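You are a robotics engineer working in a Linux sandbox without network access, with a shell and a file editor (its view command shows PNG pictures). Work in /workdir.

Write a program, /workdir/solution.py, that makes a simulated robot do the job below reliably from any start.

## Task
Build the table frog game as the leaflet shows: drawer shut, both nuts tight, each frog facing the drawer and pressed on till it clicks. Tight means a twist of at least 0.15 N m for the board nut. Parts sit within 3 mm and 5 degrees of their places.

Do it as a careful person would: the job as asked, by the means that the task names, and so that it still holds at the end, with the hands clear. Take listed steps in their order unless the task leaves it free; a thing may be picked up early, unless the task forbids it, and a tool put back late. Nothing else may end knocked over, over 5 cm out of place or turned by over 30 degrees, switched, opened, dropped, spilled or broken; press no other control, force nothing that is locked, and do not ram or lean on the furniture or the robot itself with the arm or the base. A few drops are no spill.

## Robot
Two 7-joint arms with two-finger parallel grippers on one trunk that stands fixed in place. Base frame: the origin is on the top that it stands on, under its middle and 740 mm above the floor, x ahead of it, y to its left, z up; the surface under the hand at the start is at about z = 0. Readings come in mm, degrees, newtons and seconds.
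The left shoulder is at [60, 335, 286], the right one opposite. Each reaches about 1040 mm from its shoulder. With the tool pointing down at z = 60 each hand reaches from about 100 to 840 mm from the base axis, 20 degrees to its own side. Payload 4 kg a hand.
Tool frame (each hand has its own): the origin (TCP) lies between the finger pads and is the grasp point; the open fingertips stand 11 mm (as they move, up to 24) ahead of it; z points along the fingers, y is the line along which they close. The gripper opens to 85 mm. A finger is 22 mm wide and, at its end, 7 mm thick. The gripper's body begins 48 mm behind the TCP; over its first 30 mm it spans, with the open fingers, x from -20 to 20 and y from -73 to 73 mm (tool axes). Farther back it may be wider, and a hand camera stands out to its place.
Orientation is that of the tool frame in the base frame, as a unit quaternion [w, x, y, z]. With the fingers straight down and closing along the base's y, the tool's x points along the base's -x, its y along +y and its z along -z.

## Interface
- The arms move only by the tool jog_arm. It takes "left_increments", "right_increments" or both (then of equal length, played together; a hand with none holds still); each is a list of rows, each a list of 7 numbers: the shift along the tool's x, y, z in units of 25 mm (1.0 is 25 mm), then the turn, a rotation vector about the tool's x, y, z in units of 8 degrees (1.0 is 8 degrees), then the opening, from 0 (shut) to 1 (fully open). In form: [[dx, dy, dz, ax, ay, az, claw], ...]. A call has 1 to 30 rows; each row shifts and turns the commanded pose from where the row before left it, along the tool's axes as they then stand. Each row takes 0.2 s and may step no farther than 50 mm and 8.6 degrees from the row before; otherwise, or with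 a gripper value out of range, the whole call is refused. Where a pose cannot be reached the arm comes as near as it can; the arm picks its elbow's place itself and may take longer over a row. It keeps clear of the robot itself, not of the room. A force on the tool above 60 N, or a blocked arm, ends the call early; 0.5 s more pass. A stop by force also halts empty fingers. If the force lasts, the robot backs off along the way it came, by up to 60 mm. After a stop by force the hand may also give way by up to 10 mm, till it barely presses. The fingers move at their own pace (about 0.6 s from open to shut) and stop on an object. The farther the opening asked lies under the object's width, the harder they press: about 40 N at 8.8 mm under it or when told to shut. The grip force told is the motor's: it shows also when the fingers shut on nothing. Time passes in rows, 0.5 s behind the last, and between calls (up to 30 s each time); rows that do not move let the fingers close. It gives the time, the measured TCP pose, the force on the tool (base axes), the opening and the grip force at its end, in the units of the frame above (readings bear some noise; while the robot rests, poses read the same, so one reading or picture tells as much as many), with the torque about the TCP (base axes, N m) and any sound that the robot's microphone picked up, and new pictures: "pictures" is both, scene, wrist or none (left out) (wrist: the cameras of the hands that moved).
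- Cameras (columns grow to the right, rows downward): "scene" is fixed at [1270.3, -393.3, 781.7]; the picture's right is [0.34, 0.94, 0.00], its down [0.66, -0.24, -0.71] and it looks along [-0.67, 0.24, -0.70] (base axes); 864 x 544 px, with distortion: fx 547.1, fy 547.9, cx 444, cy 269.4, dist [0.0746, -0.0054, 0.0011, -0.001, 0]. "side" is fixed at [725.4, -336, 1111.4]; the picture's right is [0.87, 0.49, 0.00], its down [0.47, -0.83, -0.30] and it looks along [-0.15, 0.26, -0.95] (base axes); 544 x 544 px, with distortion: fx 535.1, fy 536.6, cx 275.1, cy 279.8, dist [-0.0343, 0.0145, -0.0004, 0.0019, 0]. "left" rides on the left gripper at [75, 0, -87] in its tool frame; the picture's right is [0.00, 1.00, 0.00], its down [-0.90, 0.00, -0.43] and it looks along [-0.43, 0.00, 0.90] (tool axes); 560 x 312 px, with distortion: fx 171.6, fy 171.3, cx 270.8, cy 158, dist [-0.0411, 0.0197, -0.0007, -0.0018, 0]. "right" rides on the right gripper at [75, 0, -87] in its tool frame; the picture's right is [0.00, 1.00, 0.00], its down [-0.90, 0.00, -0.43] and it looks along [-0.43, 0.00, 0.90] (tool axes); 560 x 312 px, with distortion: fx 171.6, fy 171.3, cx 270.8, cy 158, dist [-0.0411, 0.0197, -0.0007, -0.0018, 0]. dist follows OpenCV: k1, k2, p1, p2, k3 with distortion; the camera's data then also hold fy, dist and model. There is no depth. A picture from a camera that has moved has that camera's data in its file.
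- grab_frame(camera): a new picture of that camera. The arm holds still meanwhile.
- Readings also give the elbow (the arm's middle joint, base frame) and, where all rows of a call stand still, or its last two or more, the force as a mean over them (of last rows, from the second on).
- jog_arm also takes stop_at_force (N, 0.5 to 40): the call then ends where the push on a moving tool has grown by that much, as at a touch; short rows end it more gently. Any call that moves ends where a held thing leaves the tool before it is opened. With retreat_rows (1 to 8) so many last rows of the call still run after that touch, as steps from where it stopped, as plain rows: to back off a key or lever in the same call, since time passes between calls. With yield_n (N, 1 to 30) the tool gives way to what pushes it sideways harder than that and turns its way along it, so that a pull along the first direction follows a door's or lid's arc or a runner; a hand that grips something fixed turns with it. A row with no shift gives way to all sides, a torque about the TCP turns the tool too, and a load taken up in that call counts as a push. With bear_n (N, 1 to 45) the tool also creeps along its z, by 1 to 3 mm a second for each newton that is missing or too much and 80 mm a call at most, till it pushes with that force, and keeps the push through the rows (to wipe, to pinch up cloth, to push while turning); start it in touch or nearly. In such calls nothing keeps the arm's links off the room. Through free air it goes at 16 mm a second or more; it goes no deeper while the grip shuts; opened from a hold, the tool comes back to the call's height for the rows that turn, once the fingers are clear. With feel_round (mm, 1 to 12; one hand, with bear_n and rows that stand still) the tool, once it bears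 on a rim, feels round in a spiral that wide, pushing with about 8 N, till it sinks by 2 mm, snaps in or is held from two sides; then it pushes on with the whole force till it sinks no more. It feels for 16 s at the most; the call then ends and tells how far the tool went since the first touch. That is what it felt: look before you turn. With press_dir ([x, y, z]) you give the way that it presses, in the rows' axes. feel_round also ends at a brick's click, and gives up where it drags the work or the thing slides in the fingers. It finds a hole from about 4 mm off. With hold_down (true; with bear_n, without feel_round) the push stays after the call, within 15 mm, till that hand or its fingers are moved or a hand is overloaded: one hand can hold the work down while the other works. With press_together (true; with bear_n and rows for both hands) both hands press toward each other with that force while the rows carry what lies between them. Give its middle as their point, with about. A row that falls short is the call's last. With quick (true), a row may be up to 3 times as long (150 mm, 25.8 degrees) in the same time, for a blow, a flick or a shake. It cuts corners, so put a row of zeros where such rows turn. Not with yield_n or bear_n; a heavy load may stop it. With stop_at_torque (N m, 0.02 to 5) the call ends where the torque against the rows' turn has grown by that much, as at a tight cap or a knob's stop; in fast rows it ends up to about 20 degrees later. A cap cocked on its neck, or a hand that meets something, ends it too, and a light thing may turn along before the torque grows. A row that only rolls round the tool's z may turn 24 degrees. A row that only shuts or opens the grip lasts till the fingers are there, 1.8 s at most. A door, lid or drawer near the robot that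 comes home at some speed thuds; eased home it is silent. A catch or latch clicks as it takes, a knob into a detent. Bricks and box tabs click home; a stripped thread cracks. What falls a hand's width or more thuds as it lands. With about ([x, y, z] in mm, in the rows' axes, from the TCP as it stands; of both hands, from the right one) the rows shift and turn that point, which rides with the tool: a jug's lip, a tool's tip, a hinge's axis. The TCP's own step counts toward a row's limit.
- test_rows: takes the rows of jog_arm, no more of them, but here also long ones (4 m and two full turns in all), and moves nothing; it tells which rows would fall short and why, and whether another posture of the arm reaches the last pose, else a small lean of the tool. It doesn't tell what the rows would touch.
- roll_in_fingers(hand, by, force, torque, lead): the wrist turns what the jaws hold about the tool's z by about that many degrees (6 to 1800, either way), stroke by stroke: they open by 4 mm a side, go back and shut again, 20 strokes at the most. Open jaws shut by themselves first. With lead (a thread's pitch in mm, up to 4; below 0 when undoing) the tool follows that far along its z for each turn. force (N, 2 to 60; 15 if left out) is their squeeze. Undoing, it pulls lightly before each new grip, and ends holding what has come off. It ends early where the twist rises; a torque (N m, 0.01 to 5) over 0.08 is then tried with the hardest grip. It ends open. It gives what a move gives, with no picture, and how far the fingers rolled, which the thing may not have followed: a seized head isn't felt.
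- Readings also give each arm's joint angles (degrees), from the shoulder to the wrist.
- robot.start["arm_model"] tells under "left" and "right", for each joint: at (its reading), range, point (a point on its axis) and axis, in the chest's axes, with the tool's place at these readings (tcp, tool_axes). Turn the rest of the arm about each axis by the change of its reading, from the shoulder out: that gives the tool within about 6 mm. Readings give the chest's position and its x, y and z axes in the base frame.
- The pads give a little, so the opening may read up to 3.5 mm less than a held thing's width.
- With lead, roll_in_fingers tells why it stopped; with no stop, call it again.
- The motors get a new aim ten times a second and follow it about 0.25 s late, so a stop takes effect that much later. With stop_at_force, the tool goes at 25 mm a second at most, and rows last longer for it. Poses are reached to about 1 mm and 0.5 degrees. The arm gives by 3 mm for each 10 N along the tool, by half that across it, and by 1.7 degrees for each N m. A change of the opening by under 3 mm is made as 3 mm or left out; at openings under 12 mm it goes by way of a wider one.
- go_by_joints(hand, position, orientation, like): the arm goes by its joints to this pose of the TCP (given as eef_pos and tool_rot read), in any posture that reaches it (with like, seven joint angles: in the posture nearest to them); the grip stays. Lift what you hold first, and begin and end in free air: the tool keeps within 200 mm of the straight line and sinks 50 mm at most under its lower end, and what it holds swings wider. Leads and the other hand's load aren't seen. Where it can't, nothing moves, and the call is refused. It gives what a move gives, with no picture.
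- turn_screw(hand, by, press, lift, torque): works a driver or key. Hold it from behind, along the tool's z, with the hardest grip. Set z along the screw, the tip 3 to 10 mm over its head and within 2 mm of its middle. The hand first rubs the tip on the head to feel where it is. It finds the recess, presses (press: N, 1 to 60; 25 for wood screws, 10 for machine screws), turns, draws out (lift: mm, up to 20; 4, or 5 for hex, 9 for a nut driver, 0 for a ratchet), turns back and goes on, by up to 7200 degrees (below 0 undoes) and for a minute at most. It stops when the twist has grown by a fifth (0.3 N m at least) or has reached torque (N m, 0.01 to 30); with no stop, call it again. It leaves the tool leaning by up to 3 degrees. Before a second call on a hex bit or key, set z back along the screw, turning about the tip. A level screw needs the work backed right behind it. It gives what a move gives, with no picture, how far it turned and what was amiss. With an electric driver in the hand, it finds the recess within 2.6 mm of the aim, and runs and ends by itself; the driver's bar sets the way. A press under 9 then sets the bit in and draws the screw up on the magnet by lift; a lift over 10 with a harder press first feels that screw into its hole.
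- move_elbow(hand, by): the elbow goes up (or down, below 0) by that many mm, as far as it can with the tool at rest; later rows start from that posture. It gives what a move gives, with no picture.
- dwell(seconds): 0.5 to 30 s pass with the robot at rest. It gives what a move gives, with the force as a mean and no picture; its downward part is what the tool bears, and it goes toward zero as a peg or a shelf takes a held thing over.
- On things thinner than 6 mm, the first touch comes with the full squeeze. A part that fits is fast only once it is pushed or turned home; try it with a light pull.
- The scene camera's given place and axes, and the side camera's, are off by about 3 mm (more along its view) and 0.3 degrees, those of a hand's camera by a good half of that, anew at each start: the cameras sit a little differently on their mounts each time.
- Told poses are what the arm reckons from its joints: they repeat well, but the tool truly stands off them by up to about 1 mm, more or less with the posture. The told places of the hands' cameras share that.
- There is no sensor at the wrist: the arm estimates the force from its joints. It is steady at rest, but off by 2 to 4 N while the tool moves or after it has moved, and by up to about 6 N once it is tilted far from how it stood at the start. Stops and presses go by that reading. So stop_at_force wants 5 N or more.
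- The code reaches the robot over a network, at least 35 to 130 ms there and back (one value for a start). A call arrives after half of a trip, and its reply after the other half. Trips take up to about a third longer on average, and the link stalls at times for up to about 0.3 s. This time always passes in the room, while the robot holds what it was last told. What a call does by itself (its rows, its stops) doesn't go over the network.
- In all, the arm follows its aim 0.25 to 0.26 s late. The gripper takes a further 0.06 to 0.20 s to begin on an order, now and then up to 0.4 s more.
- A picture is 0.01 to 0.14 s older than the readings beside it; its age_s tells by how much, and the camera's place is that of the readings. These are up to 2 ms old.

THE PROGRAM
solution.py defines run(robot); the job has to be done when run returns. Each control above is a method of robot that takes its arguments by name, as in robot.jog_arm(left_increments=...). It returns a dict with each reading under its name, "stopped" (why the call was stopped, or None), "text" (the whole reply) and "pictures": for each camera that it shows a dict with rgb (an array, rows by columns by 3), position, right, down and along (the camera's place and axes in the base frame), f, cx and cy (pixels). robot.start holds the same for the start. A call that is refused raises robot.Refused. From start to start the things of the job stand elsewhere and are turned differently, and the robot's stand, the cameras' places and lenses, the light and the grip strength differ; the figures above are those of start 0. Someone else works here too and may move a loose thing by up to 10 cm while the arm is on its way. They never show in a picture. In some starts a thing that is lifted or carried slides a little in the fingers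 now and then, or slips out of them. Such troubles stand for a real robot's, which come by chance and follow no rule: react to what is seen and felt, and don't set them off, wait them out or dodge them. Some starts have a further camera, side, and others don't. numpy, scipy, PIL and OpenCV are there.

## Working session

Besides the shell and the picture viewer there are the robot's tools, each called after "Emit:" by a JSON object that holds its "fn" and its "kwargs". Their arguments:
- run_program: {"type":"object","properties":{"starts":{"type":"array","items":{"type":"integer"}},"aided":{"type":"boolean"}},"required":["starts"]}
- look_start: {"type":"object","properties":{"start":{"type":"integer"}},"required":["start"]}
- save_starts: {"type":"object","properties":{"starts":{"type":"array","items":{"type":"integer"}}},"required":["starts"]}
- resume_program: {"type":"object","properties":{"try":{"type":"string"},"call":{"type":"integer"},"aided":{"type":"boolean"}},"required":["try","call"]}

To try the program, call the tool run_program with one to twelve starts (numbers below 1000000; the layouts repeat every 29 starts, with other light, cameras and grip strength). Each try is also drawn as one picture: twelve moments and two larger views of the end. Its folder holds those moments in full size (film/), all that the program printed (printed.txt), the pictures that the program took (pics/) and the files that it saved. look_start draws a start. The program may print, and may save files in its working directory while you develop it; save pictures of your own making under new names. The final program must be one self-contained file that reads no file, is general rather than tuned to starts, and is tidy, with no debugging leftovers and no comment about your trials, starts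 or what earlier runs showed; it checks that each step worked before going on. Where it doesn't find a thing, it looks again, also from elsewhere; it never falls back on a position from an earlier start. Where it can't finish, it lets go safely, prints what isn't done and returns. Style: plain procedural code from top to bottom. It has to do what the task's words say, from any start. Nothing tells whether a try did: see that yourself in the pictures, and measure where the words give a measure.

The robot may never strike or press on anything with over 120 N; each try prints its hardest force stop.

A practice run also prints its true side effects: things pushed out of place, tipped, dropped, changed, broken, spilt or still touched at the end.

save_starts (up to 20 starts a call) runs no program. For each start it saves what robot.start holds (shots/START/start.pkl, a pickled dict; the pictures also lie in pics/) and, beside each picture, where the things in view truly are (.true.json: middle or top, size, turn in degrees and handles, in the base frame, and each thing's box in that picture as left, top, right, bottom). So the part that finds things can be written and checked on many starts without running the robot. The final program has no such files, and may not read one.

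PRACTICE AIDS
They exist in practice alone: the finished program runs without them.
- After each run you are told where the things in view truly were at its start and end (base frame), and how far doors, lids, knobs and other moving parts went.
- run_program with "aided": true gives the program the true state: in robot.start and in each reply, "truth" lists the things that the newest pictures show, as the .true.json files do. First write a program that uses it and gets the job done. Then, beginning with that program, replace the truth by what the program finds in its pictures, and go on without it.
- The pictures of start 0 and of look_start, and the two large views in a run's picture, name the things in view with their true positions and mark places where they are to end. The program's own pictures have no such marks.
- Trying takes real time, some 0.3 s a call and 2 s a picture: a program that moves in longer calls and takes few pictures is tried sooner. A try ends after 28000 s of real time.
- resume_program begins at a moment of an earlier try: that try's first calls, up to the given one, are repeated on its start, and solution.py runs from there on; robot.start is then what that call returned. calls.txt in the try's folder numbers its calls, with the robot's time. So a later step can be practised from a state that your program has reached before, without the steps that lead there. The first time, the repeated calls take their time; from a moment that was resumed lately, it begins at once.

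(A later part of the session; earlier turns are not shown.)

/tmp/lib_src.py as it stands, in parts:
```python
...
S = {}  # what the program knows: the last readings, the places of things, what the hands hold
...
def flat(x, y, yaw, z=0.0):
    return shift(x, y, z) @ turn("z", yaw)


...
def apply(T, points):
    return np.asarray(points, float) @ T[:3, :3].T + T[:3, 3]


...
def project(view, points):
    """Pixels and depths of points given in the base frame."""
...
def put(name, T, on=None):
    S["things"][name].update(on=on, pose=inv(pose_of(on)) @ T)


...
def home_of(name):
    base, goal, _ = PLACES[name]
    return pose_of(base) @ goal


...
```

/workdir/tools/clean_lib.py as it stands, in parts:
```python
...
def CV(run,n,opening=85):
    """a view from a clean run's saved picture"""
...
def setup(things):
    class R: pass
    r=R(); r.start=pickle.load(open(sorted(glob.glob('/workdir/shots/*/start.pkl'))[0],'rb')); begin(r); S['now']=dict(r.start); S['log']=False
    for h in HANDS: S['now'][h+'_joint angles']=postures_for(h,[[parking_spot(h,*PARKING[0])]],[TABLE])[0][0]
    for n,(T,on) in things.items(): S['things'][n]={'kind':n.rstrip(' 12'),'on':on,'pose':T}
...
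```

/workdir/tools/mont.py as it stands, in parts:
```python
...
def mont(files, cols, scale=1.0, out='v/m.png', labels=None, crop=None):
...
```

```bash
cd /workdir && sed -n '445,480p' runs/031_start58/calls.txt; grep -h -A1 "  body" runs/0{27,28,29,30}_*/log.txt | cut -c1-170 | head -120
```

```text
445 1394.4 s grab_frame
446 1397.2 s jog_arm
447 1397.3 s grab_frame
448 1398.4 s jog_arm
449 1399.6 s jog_arm
450 1399.7 s grab_frame
451 1401.2 s jog_arm
452 1402.8 s jog_arm
453 1402.9 s grab_frame
454 1408.6 s go_by_joints
455 1411.1 s go_by_joints
456 1413.4 s go_by_joints
457 1413.5 s grab_frame
458 1421.7 s go_by_joints
459 1421.7 s grab_frame
460 1426.5 s go_by_joints
461 1430.3 s go_by_joints
462 1431.1 s jog_arm
463 1435.9 s go_by_joints
464 1439.3 s jog_arm
465 1440.5 s jog_arm
466 1441.3 s jog_arm
467 1443.5 s jog_arm
468 1445.7 s jog_arm
469 1447.0 s jog_arm
470 1448.7 s jog_arm
471 1453.8 s go_by_joints
472 1456.3 s go_by_joints
473 1458.4 s go_by_joints
474 1458.5 s grab_frame
475 1466.6 s go_by_joints
476 1466.7 s grab_frame
477 1471.5 s go_by_joints
478 1475.3 s go_by_joints
479 1476.1 s jog_arm
480 1481.4 s go_by_joints
1557.7 c528   body 0.4 [-0.69 -0.10 -0.48 | 0.05 -0.10 -0.01] 25.3
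1560.5 c530   pressed 20 [-0.2  -0.34 14.2 ] [-4.1, 3.1, 18.7] 25.3
--
1703.7 c590   body 1.0 [1.00 -0.80 -0.02 | 0.30 -0.05 0.05] 25.3
1706.6 c592   pressed 20 [-1.5   1.38 13.73] [-5.2, -3.3, 20.6] 25.3
--
1799.5 c633   body 0.0 [-0.58 -0.39 0.14 | 0.50 0.02 -0.04] 35.6
1802.4 c635   pressed 20 [-0.64 -0.34 13.42] [-4.9, -4.3, 21.0] 35.6
--
1679.3 c594   body -0.1 [-0.42 0.48 -0.79 | 0.41 0.17 0.07] 25.2
1682.2 c596   pressed 20 [ 0.69  0.42 14.3 ] [-4.0, -2.3, 20.6] 25.2
--
1851.9 c676   body -1.9 [-0.27 -0.09 -0.46 | -0.09 -0.17 0.19] 25.2
1854.8 c678   pressed 20 [ 0.29  0.07 13.87] [-6.4, -3.0, 20.0] 25.2
--
1978.2 c741   body 1.2 [-0.00 0.02 0.25 | -0.16 -0.14 -0.21] 35.6
1981.1 c743   pressed 20 [ 0.47  0.95 13.21] [-5.2, -2.7, 19.0] 35.6
--
1155.5 c377   body -0.6 [0.36 -0.08 0.46 | 0.26 0.01 -0.07] 25.2
1156.3 c379     <jog_arm> {'bear_n': 20, 'press_dir': [-0.004011835514743897, 0.0019759189873215202, 0.9999900004099834]} heard: snap
--
1291.3 c440   body 0.1 [-0.33 -1.25 0.34 | 0.01 0.00 0.31] 25.2
1292.1 c442     <jog_arm> {'bear_n': 20, 'press_dir': [-0.007995832087526163, -0.004007915833767491, 0.9999600008399825]} heard: snap
--
1428.6 c506   body 0.6 [0.15 -0.16 -0.49 | -0.44 0.05 0.00] 35.6
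1429.4 c508     <jog_arm> {'bear_n': 20, 'press_dir': [0.004055720155309284, -0.007971449969952074, 0.9999600027598096]} heard: snap
--
1359.4 c458   body 0.6 [-0.39 -0.31 0.18 | -0.05 0.09 0.03] 25.3
1362.4 c460   pressed 20 [ 0.65 -0.15 12.93] [-3.1, 1.5, 20.2] 25.3
--
1492.0 c522   body 0.6 [-0.16 0.78 -0.03 | 0.09 -0.34 0.36] 25.3
1495.0 c524   pressed 20 [-0.07 -0.2  12.95] [-4.4, -0.7, 19.5] 25.3
--
1634.4 c592   body 0.1 [-0.67 -0.48 -0.44 | -0.30 -0.37 -0.03] 35.6
1637.4 c594   pressed 20 [ 0.92  0.52 14.1 ] [-4.0, -1.1, 20.5] 35.6
--
1314.4 c424   body 0.4 [-0.30 -0.19 -1.13 | -0.10 -0.12 -0.28] 25.2
1315.3 c426     <jog_arm> {'bear_n': 20, 'press_dir': [-0.005619405359647947, -0.0006644026279925639, 0.9999839902981209]} heard: snap
--
1445.4 c486   body -0.8 [0.41 -0.25 -0.05 | 0.08 0.13 0.11] 25.2
1448.4 c488   pressed 20 [ 0.19 -0.15 13.76] [-5.9, 4.6, 19.8] 25.2
--
1570.6 c552   body -1.3 [0.67 -1.55 -0.39 | -0.03 0.14 -0.51] 35.6
1573.6 c554   pressed 20 [ 1.86 -1.12 13.95] [-1.7, 5.6, 18.8] 35.6
--
1730.5 c608   body 0.2 [0.67 -0.46 -0.37 | 0.07 -0.04 0.24] 25.2
1733.4 c610   pressed 20 [-1.1   0.69 14.17] [-3.7, -4.0, 21.2] 25.2
--
1896.0 c680   body 0.8 [-0.71 -0.84 -1.06 | 0.15 -0.37 0.09] 25.2
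1896.8 c682     <jog_arm> {'bear_n': 20, 'press_dir': [0.003727125591928763, 0.002472746769524397, 0.9999899969790876]} heard: snap
--
2082.0 c756   body -0.5 [-0.31 -0.06 -0.83 | 0.42 -0.13 0.25] 35.5
2084.9 c758   pressed 20 [-0.89 -0.26 14.58] [-4.7, -2.7, 20.8] 35.5
--
1640.2 c393   body -0.4 [-0.60 -0.47 -0.14 | 0.37 0.20 -0.02] 25.1
1643.3 c395   pressed 20 [-1.24 -0.7  13.74] [-6.5, -0.8, 21.1] 25.1
--
1780.2 c459   body 0.2 [0.12 -0.08 -0.15 | -0.05 -0.09 -0.09] 25.1
1783.3 c461   pressed 20 [ 0.02 -0.05 13.56] [-5.1, -3.2, 20.1] 25.1
--
2018.2 c553   body -0.3 [-0.57 -0.31 -0.58 | -0.05 -0.00 0.05] 35.6
2021.3 c555   pressed 20 [ 0.29  0.43 13.94] [-6.0, -3.8, 21.2] 35.6
--
1170.5 c366   body -0.4 [0.15 0.73 0.19 | 0.08 -0.04 -0.06] 25.2
1173.5 c368   pressed 20 [-0.66 -0.17 13.52] [-5.9, -3.9, 19.7] 25.2
--
1347.0 c450   body -0.8 [0.23 -0.60 -1.84 | -0.04 0.18 0.27] 25.2
1350.0 c452   pressed 20 [ 0.61 -1.14 15.44] [-4.7, 5.0, 21.1] 25.2
--
1501.0 c519   body 0.1 [0.46 0.25 -0.20 | -0.01 0.04 0.12] 35.6
1504.0 c521   pressed 20 [-0.14 -0.72 13.45] [-6.8, -4.1, 20.3] 35.6
--
1379.4 c464   body 1.5 [0.43 -0.40 -0.11 | -0.09 0.08 -0.01] 25.2
1382.4 c466   pressed 20 [ 0.42 -0.26 13.62] [-3.3, 2.7, 20.3] 25.2
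--
1618.8 c571   body 0.1 [1.11 -0.37 -0.04 | 0.11 -0.07 -0.05] 25.2
1621.7 c573   pressed 20 [-0.28  0.94 13.85] [-4.0, 6.0, 21.1] 25.2
--
1334.2 c424   body 1.0 [0.54 0.41 -0.45 | 0.26 0.01 0.22] 25.2
1337.3 c426   pressed 20 [ 0.19 -0.79 14.06] [-2.1, 1.6, 19.9] 25.2
--
1574.7 c525   body 2.0 [-0.62 0.61 -0.52 | 0.05 -0.16 0.20] 25.2
1577.7 c527   pressed 20 [ 0.36  0.28 13.43] [-3.6, 1.2, 19.7] 25.2
--
1723.3 c590   body 0.3 [0.07 -0.03 -0.49 | -0.03 0.09 -0.03] 35.6
1726.3 c592   pressed 20 [ 0.35  0.07 14.25] [-4.5, 0.5, 19.8] 35.6
--
1243.3 c392   body -1.4 [0.23 0.02 -0.47 | 0.17 0.06 0.04] 25.2
1244.1 c394     <jog_arm> {'bear_n': 20, 'press_dir': [0.0, 0.0, 1.0]} heard: snap
--
1372.8 c456   body -0.3 [-0.53 -0.05 -0.17 | -0.05 -0.43 0.24] 25.2
1375.7 c458   pressed 20 [-0.2   0.21 13.68] [-5.4, 5.0, 20.2] 25.2
--
1497.2 c519   body 0.3 [-0.57 -1.17 -0.12 | 0.32 -0.07 0.02] 35.6
1500.1 c521   pressed 20 [ 1.64  0.09 13.78] [-8.7, -2.0, 20.9] 35.6
--
1227.8 c381   body 0.1 [-0.31 -0.17 -0.21 | 0.22 0.28 0.08] 25.3
1230.6 c383   pressed 20 [-0.6  -0.22 13.93] [-6.1, -2.1, 21.1] 25.3
--
1340.9 c445   body 0.7 [0.54 0.06 0.10 | 0.15 0.31 0.01] 25.3
1343.8 c447   pressed 20 [-0.26  0.56 13.62] [-3.7, -3.5, 20.7] 25.3
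--
1505.9 c516   body 2.1 [0.47 0.06 0.10 | 0.10 -0.01 0.14] 35.6
1508.8 c518   pressed 20 [-0.28 -0.61 13.56] [-3.0, -4.3, 19.1] 35.6
--
1386.5 c442   body 0.2 [0.13 -0.32 -0.58 | 0.22 0.14 -0.09] 25.2
1389.5 c444   pressed 20 [ 0.03  0.89 13.79] [-2.2, -3.5, 19.6] 25.2
--
1510.3 c505   body 0.5 [0.12 -0.38 -0.04 | 0.17 -0.14 0.02] 25.2
1511.1 c507     <jog_arm> {'bear_n': 20, 'press_dir': [0.004023066112519818, 0.001954517947256023, 0.9999899973492975]} heard: snap
--
1627.0 c567   body -0.9 [-0.21 -0.06 -0.69 | -0.10 -0.19 0.10] 35.6
1630.1 c569   pressed 20 [ 0.58  0.45 14.15] [-3.1, -3.7, 19.9] 35.6
--
1279.1 c399   body -1.5 [0.09 -0.14 -0.25 | -0.05 -0.17 -0.06] 25.1
1282.1 c401   pressed 20 [-0.13 -0.47 13.76] [-2.3, 0.6, 20.4] 25.1
--
1594.7 c533   body 0.8 [0.20 0.27 -0.45 | 0.10 -0.20 -0.38] 25.1
1597.7 c535   pressed 20 [-0.43 -0.56 14.25] [-4.7, 3.8, 21.1] 25.1
--
```

```bash
cd /workdir && for f in runs/0*/log.txt; do awk -v f=$f '/  body/{a=$4; if (a>3.0||a<-3.0) {print f; n=14}} n>0{print substr($0,1,175); n--}' $f | grep -v "locate \(cabinet\|board\)"; done | head -150
```

```text
runs/023_start6/log.txt
1508.3 c508   body 3.3 [-0.35 -0.12 -0.22 | 0.47 0.37 0.03] 35.6
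1509.1 c510     <jog_arm> {'bear_n': 20, 'press_dir': [0.0019448525370031682, 0.0040256248813200215, 0.9999900058965211]} heard: snap
1511.2 c510   pressed 20 [-0.25  0.27 12.68] [-5.1, -4.7, 19.2] 35.6
1523.0 c517   locate big frog 0.83 [-0.03 0.13 -0.08 | -0.10 -0.02 -0.19] others 0.49 2 ERR 0.5 -1.4 1.4 y-0.8 t0.1
1523.0 c517 == checkpoint big frog cpu 99 pics 136
1523.0 c517 fetch wheel 16 14 ['35', '36', '38']
1523.0 c517 pick wheel ('wheel', 'left', 2) 35 [345.6 135.4 0.3 | yaw 84.2 tilt 0.0] [348.3 135.1 25.5 | yaw -5.8 tilt 15.0]
1536.3 c521   locate wheel 0.77 [0.24 -0.07 -0.14 | -0.00 -0.00 -1.47]  1 ERR -1.3 -0.4 -0.1 y-0.3 t0.0
1542.0 c525   grasp [0.39 -0.52 -0.80 | -0.29 -0.09 -0.20] opening 58.0 of 58 38.1
1545.0 c528   held wheel 0.85 [-0.34 -0.08 -0.00 | -0.14 -0.21 0.13] 1 ERR -1.1 -0.4 1.2 y-0.1 t0.4
1550.3 c530   held wheel 0.55 [1.22 0.08 4.33 | 0.16 1.96 -0.20] 1 ERR! -0.8 -3.1 -2.3 y1.7 t0.9
runs/025_start11/log.txt
2189.9 c753   body 6.0 [0.21 2.02 -0.50 | -0.22 -0.09 0.20] 25.1
2189.9 c754     <jog_arm> {'stop_at_torque': 0.3} stopped in row 2 (right hand): the torque grew by the amount asked; the commanded pose is now the measured one
2208.6 c763   locate small frog 1 0.60 [0.32 -0.05 0.31 | 1.40 0.20 -0.25] others 0.53 2 ERR -0.1 0.9 2.0 y-1.3 t0.9
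2208.6 c763 == checkpoint small frog 1 cpu 310 pics 208
2208.6 c763 == checkpoint small frog 2 cpu 310 pics 208
2208.6 c763 == checkpoint big frog cpu 310 pics 208
2208.6 c763 == checkpoint wheel cpu 310 pics 208
2208.6 c763 == checkpoint backboard cpu 310 pics 208
2243.8 c773   locate drawer 0.94 [-0.18 0.02 0.15 | 0.29 0.22 0.01]  4 ERR -0.4 1.0 1.4 y-0.0 t2.2
2243.8 c773   check drawer [-0.00 -2.10 0.81 | -2.39 -0.50 0.27]
runs/030_start49/log.txt
1087.5 c333   body -3.1 [0.51 0.37 -0.96 | -0.28 -0.25 0.15] 25.1
1090.6 c335   pressed 20 [ 0.45  0.57 14.77] [-3.5, -4.8, 20.3] 25.1
1092.8 c336   pressed 30 [ 0.56  0.76 14.57] [-5.6, -7.3, 30.7] 25.1
1092.8 c337     <jog_arm> {'bear_n': 38, 'press_dir': [-0.00022805815482948143, -0.00999854963015569, 0.999949987246748]} heard: snap
1095.0 c337   pressed 38 [ 0.05  0.29 13.67] [-8.5, -10.0, 39.8] 25.1
1114.4 c344   locate small frog 1 0.59 [0.11 0.61 -0.10 | 0.29 0.02 1.01] others 0.45 2 ERR -0.1 1.3 -2.3 y-1.4 t0.4
1114.4 c344 == checkpoint small frog 1 cpu 100 pics 103
1114.4 c344 fetch small frog 2 28 0 []
1114.4 c344 stopover small frog 2 [311.1 134.4 18.2 | yaw -38.1 tilt 77.7]
1114.4 c344 pick small frog 2 ('small frog 2', 'left', 108) 25 [98.8 -153.5 17.9 | yaw 172.1 tilt 78.2] [92.8 -159.4 33.8 | yaw -136.5 tilt 0.7]
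1130.3 c348   locate small frog 2 0.71 [-0.05 -1.35 1.10 | 0.29 -0.00 0.63] others 0.63 1 ERR -0.6 0.3 -0.1 y-2.1 t-0.3
1137.2 c352   grasp [0.07 0.48 -0.26 | 0.31 -0.38 -0.04] opening 31.3 of 32 38.0
```

```bash
cd /workdir && cat > /tmp/f2.py <<'E'
exec(open('/workdir/tools/clean_lib.py').read())
R='31_58'
setup({}); S.update(pickle.load(open('/tmp/f1.pkl','rb')))
put('cabinet',flat(475.2,96.6,-16,-1.3))
ims=[]
for c in (492,495,497,500,503,508,510,525,527,711,713,846,848,851,854):
    v=CV(R,c)
    uv=project(v,apply(home_of('small frog 2'),np.array([[0,0,22.]])))[0][0]
    h=55 if c<505 else 32
    im=v['rgb'][...,::-1][max(0,int(uv[1])-h):int(uv[1])+h,max(0,int(uv[0])-h):int(uv[0])+h]
    im=cv2.resize(np.clip(im*1.5,0,255).astype(np.uint8),(300,300),interpolation=cv2.INTER_CUBIC)
    ims.append(im)
mont(ims,5,1,labels=(492,495,497,500,503,508,510,525,527,711,713,846,848,851,854))
E
python3 /tmp/f2.py
```

```text
Traceback (most recent call last):
  File "/tmp/f2.py", line 11, in <module>
    im=cv2.resize(np.clip(im*1.5,0,255).astype(np.uint8),(300,300),interpolation=cv2.INTER_CUBIC)
cv2.error: OpenCV(4.12.0) /io/opencv/modules/imgproc/src/resize.cpp:4208: error: (-215:Assertion failed) !ssize.empty() in function 'resize'
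```

```bash
cd /workdir && grep -n "frog 1" runs/025_start11/log.txt | cut -c1-170 | tail -22; cat > /tmp/f2.py <<'E'
exec(open('/workdir/tools/clean_lib.py').read())
R='31_58'
setup({}); S.update(pickle.load(open('/tmp/f1.pkl','rb')))
put('cabinet',flat(475.2,96.6,-16,-1.3))
ims=[]; L=(495,497,500,503,508,510,525,527,711,713,846,848,851,854)
for c in L:
    v=CV(R,c)
    uv=project(v,apply(home_of('small frog 2'),np.array([[0,0,22.]])))[0][0]
    h=55 if c<505 else 32
    im=cv2.getRectSubPix(np.ascontiguousarray(v['rgb'][...,::-1]),(2*h,2*h),tuple(map(float,uv)))
    im=cv2.resize(np.clip(im*1.5,0,255).astype(np.uint8),(300,300),interpolation=cv2.INTER_CUBIC)
    ims.append(im)
mont(ims,5,1,labels=L)
E
python3 /tmp/f2.py
```

```text
248:1294.3 c388   held small frog 1 0.70 [0.22 0.24 -1.00 | 0.13 0.32 0.53] 1 ERR -0.7 0.2 1.2 y-1.1 t0.2
249:1298.2 c391   held small frog 1 0.73 [0.67 0.31 -1.95 | 0.20 0.26 0.15] 1 ERR -0.3 0.8 1.7 y-0.1 t0.1
253:1301.3 c393   held small frog 1 0.75 [1.34 0.30 -2.84 | 0.25 -0.78 -0.71] 1 ERR -0.1 0.6 2.5 y0.7 t1.3
258:1303.6 c396   held small frog 1 0.66 [1.25 0.27 -2.19 | 0.27 -1.76 0.36] 1 ERR -0.7 0.8 1.7 y-0.3 t0.4
262:1307.3 c399   locate small frog 1 0.64 [0.07 -0.31 0.15 | -1.46 -0.04 -2.18] others 0.57 1 ERR -0.3 0.7 0.7 y-2.2 t1.3
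263:1307.3 c399   left small frog 1 [0.07 -0.31 0.15 | -1.46 -0.04 -2.18]
266:1317.5 c404   locate small frog 1 0.71 [-0.85 -0.39 0.40 | 0.29 0.06 -0.06] others 0.49 2 ERR 0.4 0.9 1.2 y-2.3 t0.9
274:1349.3 c419   locate small frog 1 0.70 [-0.05 -0.29 0.07 | -0.92 0.18 1.16] others 0.48 2 ERR -0.6 0.5 1.8 y0.1 t0.5
275:1349.3 c419 == checkpoint small frog 1 cpu 131 pics 120
478:1999.0 c706   locate small frog 1 0.58 [0.09 -1.51 0.47 | -1.29 -0.47 1.02] others 0.51 4 ERR! -0.5 1.7 2.6 y1.1 t2.5
479:1999.0 c706   check small frog 1 [-0.05 -0.29 0.07 | -0.92 0.18 1.16]
506:2048.2 c716   locate small frog 1 0.61 [-0.11 -0.19 0.36 | -0.14 0.04 -0.16] others 0.46 2 ERR 0.3 1.8 2.3 y-0.1 t0.6
513:2048.2 c716 == checkpoint small frog 1 cpu 269 pics 196
523:2075.0 c726   locate small frog 1 0.60 [-0.02 -0.27 0.29 | -0.47 -0.47 2.74] others 0.52 4 ERR -0.2 0.8 1.8 y2.7 t2.0
524:2075.0 c726   check small frog 1 [-0.17 -0.74 0.72 | -1.51 -0.23 3.75]
551:2140.6 c739   locate small frog 1 0.57 [0.51 -0.03 0.34 | 1.56 -0.05 -2.28] others 0.54 2 ERR -0.2 1.4 2.5 y0.4 t0.5
554:2140.6 c739   locate small frog 1 0.56 [0.51 -0.05 0.36 | 1.58 -0.02 -2.65] others 0.56 2 ERR -0.2 1.3 2.4 y0.0 t0.6
557:2140.6 c739   locate small frog 1 0.62 [0.87 -0.44 0.04 | -0.63 0.39 2.23] others 0.58 1 ERR! -0.9 1.0 2.2 y4.9 t2.6
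571:2208.6 c763   locate small frog 1 0.60 [0.32 -0.05 0.31 | 1.40 0.20 -0.25] others 0.53 2 ERR -0.1 0.9 2.0 y-1.3 t0.9
572:2208.6 c763 == checkpoint small frog 1 cpu 310 pics 208
582:2243.8 c773   locate small frog 1 0.58 [-0.30 -1.33 0.71 | -3.28 -0.32 4.73] others 0.46 4 ERR! 0.1 1.4 2.4 y3.4 t2.2
583:2243.8 c773   check small frog 1 [0.02 -1.39 0.99 | -1.87 -0.18 4.48]
```

View /workdir/v/m.png

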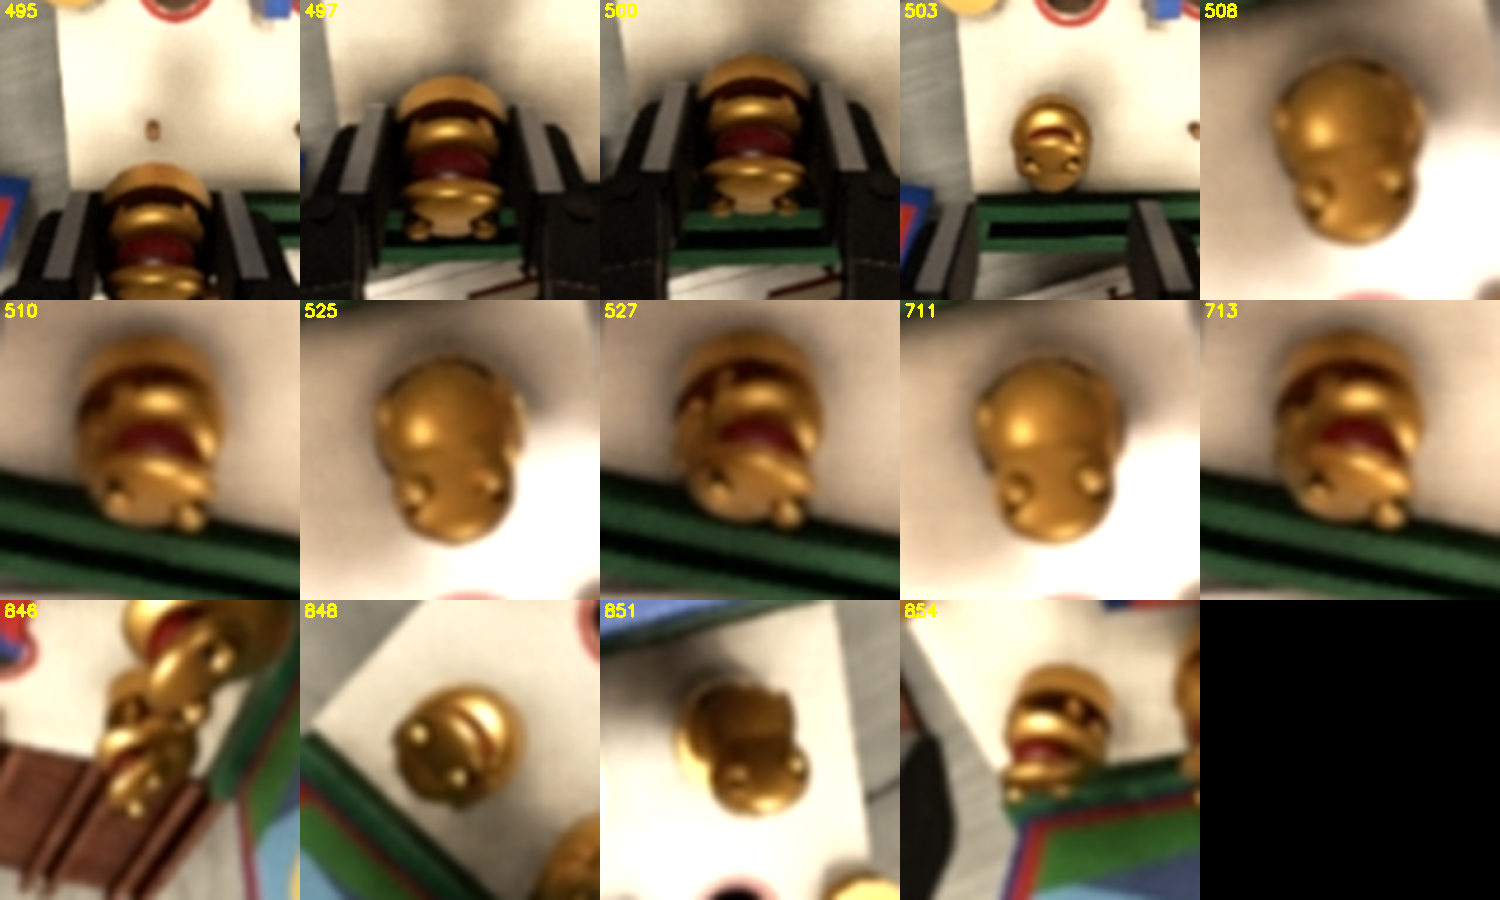

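```bash
cd /workdir && cat > /tmp/f3.py <<'E'
import glob,pickle,re,os,numpy as np
rows=[]
for d in sorted(glob.glob('runs/0[23]*')):
    f=d+'/truth_end.pkl'
    if not os.path.exists(f): continue
    t=pickle.load(open(f,'rb'))
    cab=[x for x in t if 'cabinet' in x['name']]
    if not cab: continue
    e=[round((x['yaw']-cab[0]['yaw']+180)%360-180,1) for x in t if 'brass frog' in x['name'] and x['centre'][2]>85]
    print(d,e); rows+=e
print(len(rows),np.percentile(np.abs(rows),[50,75,90,95,100]))
E
python3 /tmp/f3.py; for f in runs/030_*/log.txt; do grep -E "  (body|left .*frog|locate .*frog)|pressed" $f | awk '/body/{print p; print; n=1; next} /locate/&&n==1{print; n=0; print ""} {if($0~/locate/)p=$0}' | cut -c1-150; done | head -130
```

```text
runs/020_start0 [2.0]
runs/020_start2 [-1.0]
runs/020_start20 [0.0]
runs/020_start3 []
runs/020_start4 [91.0]
runs/020_start6 []
runs/020_start7 []
runs/020_start9 []
runs/021_start0 []
runs/021_start2 []
runs/021_start20 []
runs/021_start3 []
runs/021_start4 []
runs/021_start7 []
runs/022_start0 []
runs/022_start2 []
runs/022_start20 [0.0, 0.0, 1.0]
runs/022_start3 [0.0, 1.0, 0.0]
runs/022_start4 []
runs/022_start7 [1.0, -1.0, 0.0]
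runs/023_start0 []
runs/023_start1 [0.0, -1.0, 0.0]
runs/023_start2 []
runs/023_start6 [1.0, 1.0, 1.0]
runs/023_start8 []
runs/024_start10 []
runs/024_start11 []
runs/024_start12 []
runs/024_start13 []
runs/024_start14 []
runs/024_start15 []
runs/025_start10 []
runs/025_start11 [-1.0, -1.0, 1.0]
runs/025_start12 [1.0, -1.0, -1.0]
runs/025_start13 [1.0, 1.0, -2.0]
runs/025_start14 [0.0, 0.0, 2.0]
runs/025_start15 []
runs/026_start12 [-40.0]
runs/027_start16 [1.0, 0.0, -1.0]
runs/027_start17 [-1.0, 1.0, -1.0]
runs/027_start18 [0.0, -1.0, 0.0]
runs/027_start19 [0.0, 1.0, 1.0]
runs/027_start20 [0.0, 0.0, -1.0]
runs/027_start21 [0.0, 1.0, 0.0]
runs/028_start29 [2.0, 0.0, 0.0]
runs/028_start30 [0.0, 0.0, -1.0]
runs/028_start31 [0.0, 0.0]
runs/029_start32 []
runs/029_start33 [0.0, -1.0, 0.0]
runs/029_start34 [-1.0, 0.0, 3.0]
runs/029_start35 [1.0, 0.0, 1.0]
runs/029_start36 [0.0, 1.0, -1.0]
runs/029_start37 [-4.0, -2.0, -2.0]
runs/029_start38 [1.0, 1.0, 1.0]
runs/029_start39 [0.0, 0.0, -1.0]
runs/029_start40 [-1.0, 0.0, -1.0]
runs/029_start41 [0.0, 1.0, 1.0]
runs/029_start42 [0.0, 1.0, 1.0]
runs/029_start43 [1.0, 3.0, 4.0]
runs/030_start44 [-1.0, 0.0, 1.0]
runs/030_start45 [-1.0, 0.0, 0.0]
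runs/030_start46 [0.0, 0.0, 0.0]
runs/030_start47 [-1.0, 0.0, 2.0]
runs/030_start48 [0.0, 0.0, 0.0]
runs/030_start49 [1.0, 3.0, 1.0]
runs/030_start50 [1.0, 1.0, 1.0]
runs/030_start51 [-1.0, 0.0, -1.0]
runs/030_start52 [0.0, 0.0, 1.0]
runs/030_start53 [1.0, 0.0, 1.0]
runs/030_start54 [1.0, 1.0, 1.0]
runs/030_start55 [-1.0, 3.0, 0.0]
127 [ 1.  1.  2.  3. 91.]
1062.8 c327   locate small frog 1 0.67 [-0.09 0.28 0.63 | -0.71 -0.20 0.63] others 0.48 2 ERR -0.4 0.5 0.8 y-1.4 t0.4
1075.9 c331   body 0.6 [1.05 0.39 0.05 | 0.00 0.41 0.36] 25.3
1098.1 c342   locate small frog 1 0.65 [0.02 0.46 0.43 | 0.82 -0.15 1.69] others 0.48 2 ERR -0.3 0.2 1.7 y0.6 t1.0

1268.4 c426   locate small frog 2 0.79 [0.50 -0.33 1.35 | 2.40 0.00 -0.01] others 0.49 2 ERR -1.0 1.6 0.8 y-0.4 t0.4
1285.9 c432   body 0.3 [-0.07 -0.06 -0.07 | 0.04 0.01 -0.13] 25.3
1310.6 c443   locate small frog 2 0.79 [0.15 0.03 0.18 | 0.30 -0.18 0.59] others 0.52 2 ERR -1.4 1.5 0.6 y0.9 t0.7

1419.5 c498   locate big frog 0.66 [-0.26 0.42 0.92 | 2.41 -0.18 3.75] others 0.39 2 ERR -1.2 0.9 1.4 y0.5 t0.3
1431.6 c502   body 1.6 [-0.16 -0.19 -0.44 | 0.30 -0.02 -0.24] 35.5
1450.5 c513   locate big frog 0.67 [0.17 0.35 -0.14 | 0.75 -0.05 -0.69] others 0.42 2 ERR -1.6 0.3 1.7 y0.3 t0.6

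1113.0 c356   locate small frog 1 0.74 [0.05 0.39 0.98 | 0.80 -0.02 0.54] others 0.55 2 ERR -1.5 0.1 2.1 y0.2 t0.3
1122.6 c360   body 0.4 [0.83 0.04 -0.57 | 0.05 0.17 0.09] 25.3
1152.5 c371   locate small frog 1 0.67 [0.35 -0.23 0.19 | -0.18 0.01 -1.48] others 0.61 2 ERR! -0.4 0.3 2.5 y-1.8 t0.1

1263.7 c424   locate small frog 2 0.74 [-0.23 0.39 0.79 | 0.95 0.17 1.58] others 0.58 2 ERR -1.7 -0.3 2.1 y0.1 t0.7
1272.0 c428   body 0.3 [-0.25 0.37 -0.84 | 0.25 0.17 -0.07] 25.3
1303.3 c440   locate small frog 2 0.65 [0.68 -0.60 -0.35 | -0.15 0.27 0.97] others 0.55 2 ERR 0.2 0.7 2.5 y0.8 t0.1

1351.0 c469   locate big frog 0.76 [-0.26 -0.63 1.16 | 0.07 -0.20 0.44] others 0.51 2 ERR! -0.3 2.0 2.9 y-0.6 t0.1
1372.1 c475   body -0.3 [-0.20 -0.61 0.19 | 0.49 0.35 -0.24] 35.6
1397.4 c485   locate big frog 0.67 [0.88 -1.59 0.20 | -2.18 0.25 0.55] others 0.48 2 ERR! 0.5 0.5 3.3 y1.4 t2.0

1176.2 c389   locate small frog 1 0.79 [-0.33 0.23 1.46 | 1.66 0.38 -1.25] others 0.62 2 ERR 0.3 0.3 1.7 y-0.4 t0.5
1195.9 c395   body -2.0 [0.73 -0.11 0.48 | 0.11 0.10 -0.08] 25.2
1219.8 c406   locate small frog 1 0.78 [-0.10 0.22 0.44 | 0.08 0.32 0.03] others 0.60 2 ERR 0.1 -0.5 1.7 y-0.3 t0.2

1343.8 c474   locate small frog 2 0.83 [-0.01 -0.03 1.20 | 0.30 0.13 -0.21] others 0.59 2 ERR 0.1 0.0 1.5 y-0.3 t0.8
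1363.6 c481   body -2.8 [1.25 0.32 -1.55 | -0.25 -0.23 -0.17] 25.2
1390.7 c493   locate small frog 2 0.88 [-0.18 -0.02 0.34 | -0.24 0.14 0.14] others 0.61 2 ERR 0.7 -0.6 1.9 y-0.3 t0.3

1499.1 c544   locate big frog 0.67 [0.01 -0.58 0.77 | -0.05 0.01 -0.01] others 0.41 2 ERR 0.4 0.6 2.1 y-0.2 t0.2
1512.0 c548   body 0.4 [-0.08 -0.38 -0.73 | 0.01 0.10 0.10] 35.6
1528.7 c558   locate big frog 0.67 [-0.18 0.22 -0.34 | -0.38 0.09 -1.38] others 0.44 2 ERR 0.4 0.2 2.5 y-2.0 t0.3

1326.5 c423   locate small frog 1 0.85 [-0.09 -0.60 1.36 | 0.39 -0.10 -4.27] others 0.64 2 ERR 0.6 1.2 1.1 y-1.2 t0.0
1337.8 c427   body -0.6 [-0.25 0.19 -0.32 | 0.12 0.17 0.18] 25.3
1360.3 c438   locate small frog 1 0.82 [0.15 0.21 0.42 | 0.48 0.06 1.09] others 0.60 2 ERR -0.3 0.5 1.2 y-0.7 t0.6

1461.9 c489   locate small frog 2 0.73 [-0.65 -0.51 1.45 | 0.43 -0.02 0.25] others 0.54 2 ERR -0.5 0.6 2.1 y-0.3 t0.4
1479.9 c495   body 0.5 [0.05 -0.77 0.15 | 0.15 0.32 -0.08] 25.3
1505.2 c506   locate small frog 2 0.75 [-0.46 -0.09 0.98 | -0.20 -0.26 -0.02] others 0.54 2 ERR -1.1 0.8 1.7 y0.1 t0.3

1615.8 c556   locate big frog 0.69 [-0.26 -0.69 1.67 | 0.44 0.04 1.63] others 0.44 2 ERR -0.8 0.6 2.0 y1.2 t0.3
1634.2 c561   body 0.9 [-0.33 -0.04 -0.61 | -0.19 -0.09 0.17] 35.6
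1662.2 c573   locate big frog 0.69 [-0.44 0.21 0.54 | 0.08 -0.09 -0.06] others 0.48 2 ERR -1.3 0.6 1.7 y1.2 t0.1

1181.1 c396   locate small frog 1 0.73 [0.15 0.39 0.72 | 1.07 -0.22 2.41] others 0.54 2 ERR 0.3 0.8 -1.9 y1.0 t0.7
1189.7 c400   body 2.4 [-0.61 -0.44 -0.23 | 0.10 0.01 0.32] 25.2
1209.5 c410   locate small frog 1 0.73 [0.25 -0.12 0.45 | -0.13 -0.09 0.56] others 0.50 2 ERR 0.6 0.7 -0.5 y1.1 t0.2

1336.8 c477   locate small frog 2 0.72 [0.11 0.39 0.40 | 0.74 -0.06 1.03] others 0.55 2 ERR 0.7 0.8 -2.2 y1.4 t0.2
1346.9 c481   body 1.8 [0.12 -0.35 -0.82 | -0.03 0.00 0.24] 25.2
1367.0 c492   locate small frog 2 0.71 [-0.01 0.02 0.30 | -0.06 0.25 0.37] others 0.51 2 ERR -0.1 0.4 -1.0 y1.0 t0.1

1465.6 c543   locate big frog 0.66 [-0.07 0.23 0.82 | 0.86 0.33 -0.05] others 0.49 2 ERR 0.5 1.5 -1.4 y1.2 t0.7
1474.5 c547   body 0.5 [0.03 0.15 -1.47 | -0.25 0.15 0.07] 35.7
1493.7 c557   locate big frog 0.67 [-0.11 0.72 -0.01 | 0.76 -0.02 0.09] others 0.48 2 ERR 0.2 1.8 -1.5 y0.8 t0.6

1069.8 c328   locate small frog 1 0.59 [0.13 -0.01 0.52 | -0.06 -0.53 -1.27] others 0.43 2 ERR -0.2 0.4 -2.5 y-2.6 t1.1
1087.5 c333   body -3.1 [0.51 0.37 -0.96 | -0.28 -0.25 0.15] 25.1
1114.4 c344   locate small frog 1 0.59 [0.11 0.61 -0.10 | 0.29 0.02 1.01] others 0.45 2 ERR -0.1 1.3 -2.3 y-1.4 t0.4

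1249.2 c410   locate small frog 2 0.61 [0.31 0.29 0.45 | 0.81 -0.45 0.93] others 0.46 2 ERR -0.6 1.0 -2.4 y-0.5 t0.6
1258.9 c414   body -0.1 [-0.89 0.09 -0.90 | 0.12 -0.19 0.03] 25.1
1278.4 c424   locate small frog 2 0.65 [0.10 0.30 -0.15 | 0.40 -0.24 2.27] others 0.52 2 ERR -0.3 0.8 -2.3 y1.8 t0.4

1384.7 c474   locate big frog 0.77 [0.32 -0.86 0.43 | -0.81 0.22 1.43] others 0.45 2 ERR! 0.3 0.5 -2.5 y-0.1 t0.7
1402.7 c479   body 0.4 [0.42 0.26 -1.75 | 0.02 -0.11 0.11] 35.6
1425.0 c488   locate big frog 0.63 [-0.22 -0.47 -0.16 | -1.00 -0.29 1.18] others 0.45 2 ERR -0.7 0.1 -1.7 y0.8 t1.0

1587.2 c532   locate small frog 1 0.75 [0.22 -0.02 1.16 | 0.28 0.04 -2.44] others 0.48 2 ERR! -0.7 0.6 2.7 y-1.8 t0.7
1608.2 c538   body -1.2 [-0.11 -0.64 0.10 | -0.02 0.16 -0.42] 25.2
1636.9 c550   locate small frog 1 0.77 [-0.05 0.25 0.36 | -0.11 0.04 0.45] others 0.51 2 ERR! -1.0 0.4 2.7 y-0.5 t0.4

2179.8 c728   locate small frog 2 0.78 [0.05 0.17 0.84 | 0.09 0.17 0.55] others 0.55 2 ERR -0.9 0.5 2.1 y-0.8 t0.6
2190.1 c732   body 0.0 [0.34 -0.10 -0.18 | 0.21 0.09 -0.21] 25.2
2208.1 c742   locate small frog 2 0.75 [-0.03 0.40 0.49 | -0.09 0.27 0.13] others 0.55 2 ERR -0.6 0.4 2.1 y-0.6 t0.4

2283.2 c772   locate big frog 0.70 [-0.54 0.41 0.57 | 0.77 0.33 -0.43] others 0.41 2 ERR -1.7 0.0 2.0 y-1.0 t1.0
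2299.9 c778   body 0.8 [0.41 0.25 -0.81 | -0.07 0.02 -0.07] 35.6
2322.5 c789   locate big frog 0.65 [0.25 0.19 0.24 | -0.22 0.14 0.71] others 0.42 2 ERR! -0.4 0.7 2.6 y0.0 t0.1

1207.0 c403   locate small frog 1 0.74 [-0.74 0.19 1.46 | 1.83 -0.44 -5.50] others 0.49 2 ERR -0.7 0.7 1.3 y0.7 t0.1
1218.6 c407   body 0.4 [-0.08 -0.24 -0.06 | 0.32 0.21 -0.07] 25.1
1236.8 c418   locate small frog 1 0.80 [0.09 -0.11 0.31 | 0.19 -0.04 -0.55] others 0.54 2 ERR -0.1 1.2 1.3 y-0.3 t0.1

1488.9 c519   locate small frog 2 0.73 [-0.58 -0.05 1.52 | 0.66 0.27 0.71] others 0.49 2 ERR -0.6 0.6 1.1 y0.8 t0.6
1506.8 c525   body -0.1 [-0.24 -0.55 -0.43 | 0.01 0.00 -0.02] 25.1
1535.8 c538   locate small frog 2 0.71 [-0.50 0.13 0.79 | 0.20 0.05 -0.43] others 0.48 2 ERR -0.9 0.7 0.9 y0.3 t0.3

1662.3 c587   locate big frog 0.65 [-0.63 -0.52 1.19 | 0.98 0.17 0.97] others 0.39 2 ERR -1.3 0.4 1.5 y1.3 t0.5
1682.0 c592   body -0.8 [0.05 -0.11 0.53 | -0.12 0.30 0.25] 35.6
1708.0 c603   locate big frog 0.61 [-0.56 0.59 0.01 | 0.56 0.08 0.75] others 0.39 2 ERR -1.6 0.3 1.7 y1.8 t0.6

1051.4 c336   locate small frog 1 0.73 [0.04 0.73 0.70 | 2.30 0.14 -4.95] others 0.52 2 ERR 1.8 -0.1 -0.3 y-0.4 t1.0
1065.7 c340   body -0.7 [0.05 -0.19 0.22 | -0.01 0.05 0.03] 25.2
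1087.0 c351   locate small frog 1 0.74 [0.30 0.18 0.34 | 0.76 -0.19 1.32] others 0.55 2 ERR 1.4 -0.3 0.1 y0.6 t0.9

1218.3 c419   locate small frog 2 0.71 [-0.09 1.00 0.81 | 2.25 -0.20 3.36] others 0.51 2 ERR 1.2 0.1 -0.1 y-0.3 t1.0
1228.0 c423   body 1.4 [-0.34 -0.22 -0.22 | -0.35 -0.27 -0.09] 25.2
1245.2 c433   locate small frog 2 0.74 [0.10 0.01 0.51 | 0.69 -0.09 0.03] others 0.54 2 ERR 1.1 0.2 0.4 y0.3 t0.5

1358.5 c498   locate big frog 0.70 [-0.05 -0.35 1.10 | 0.12 0.02 -0.28] others 0.46 2 ERR 0.9 0.6 0.3 y-0.5 t0.3
1368.1 c502   body -0.8 [-0.27 -0.05 -0.17 | -0.05 0.05 -0.01] 35.7
1391.6 c514   locate big frog 0.66 [0.01 0.69 -0.07 | 0.35 0.03 -0.75] others 0.47 2 ERR 1.6 -0.1 0.2 y-0.4 t0.4

1300.2 c424   locate small frog 1 0.79 [0.04 0.33 0.83 | 0.96 0.20 -0.23] others 0.53 2 ERR 1.0 -0.1 -1.0 y-0.4 t0.5
1317.1 c429   body 0.2 [0.13 0.56 -0.80 | 0.06 0.43 0.01] 25.2
1343.9 c440   locate small frog 1 0.71 [0.10 0.27 -0.08 | -0.12 -0.25 -1.62] others 0.50 2 ERR 1.2 0.4 -1.6 y-1.1 t0.4

1527.9 c516   locate small frog 2 0.77 [0.01 -0.24 1.27 | 0.76 -0.19 -0.41] others 0.58 2 ERR -0.1 0.6 0.1 y-0.8 t0.2
1544.1 c521   body -0.4 [-0.81 -0.26 -0.07 | 0.09 0.11 -0.00] 25.2
1567.5 c531   locate small frog 2 0.82 [-0.05 -0.11 0.68 | 0.28 -0.10 -0.34] others 0.56 2 ERR -0.4 1.5 -0.0 y-0.7 t0.5

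1657.3 c580   locate big frog 0.80 [-0.01 -0.30 0.81 | -0.23 0.09 0.30] others 0.51 2 ERR 0.2 1.1 -1.0 y-0.4 t0.3
1669.7 c584   body 0.1 [-0.45 0.74 -0.41 | 0.02 0.06 0.34] 35.5
1687.1 c594   locate big frog 0.84 [0.16 0.28 -0.31 | -0.55 0.11 0.52] others 0.50 2 ERR 0.4 0.5 -0.8 y0.0 t0.1

1123.7 c329   locate small frog 1 0.73 [0.33 0.15 0.93 | 1.58 0.00 3.01] others 0.50 2 ERR -1.1 -0.9 1.2 y0.0 t0.2
1140.8 c333   body -1.3 [-0.11 0.19 -0.82 | -0.26 -0.32 -0.25] 25.2
1158.3 c342   locate small frog 1 0.71 [0.35 0.27 -0.17 | -0.17 0.11 -0.13] others 0.50 2 ERR -1.0 -0.5 1.0 y-0.8 t0.3

1281.5 c408   locate small frog 2 0.71 [-0.07 -0.16 0.82 | -0.71 0.33 -1.03] others 0.55 2 ERR -1.2 -0.7 1.4 y-0.6 t0.8
1294.2 c412   body -0.8 [-0.11 0.51 -0.14 | -0.39 -0.26 0.03] 25.2
1309.9 c421   locate small frog 2 0.69 [-0.11 -0.06 -0.14 | -0.59 0.51 0.41] others 0.51 2 ERR -1.8 -0.6 1.3 y-0.3 t0.6

1441.2 c490   locate big frog 0.70 [0.15 -0.68 1.02 | -0.72 -0.19 0.12] others 0.43 2 ERR -0.8 -0.0 1.4 y-0.5 t0.5
1456.3 c494   body -0.8 [-0.58 0.26 0.12 | -0.34 -0.18 0.03] 35.6
```

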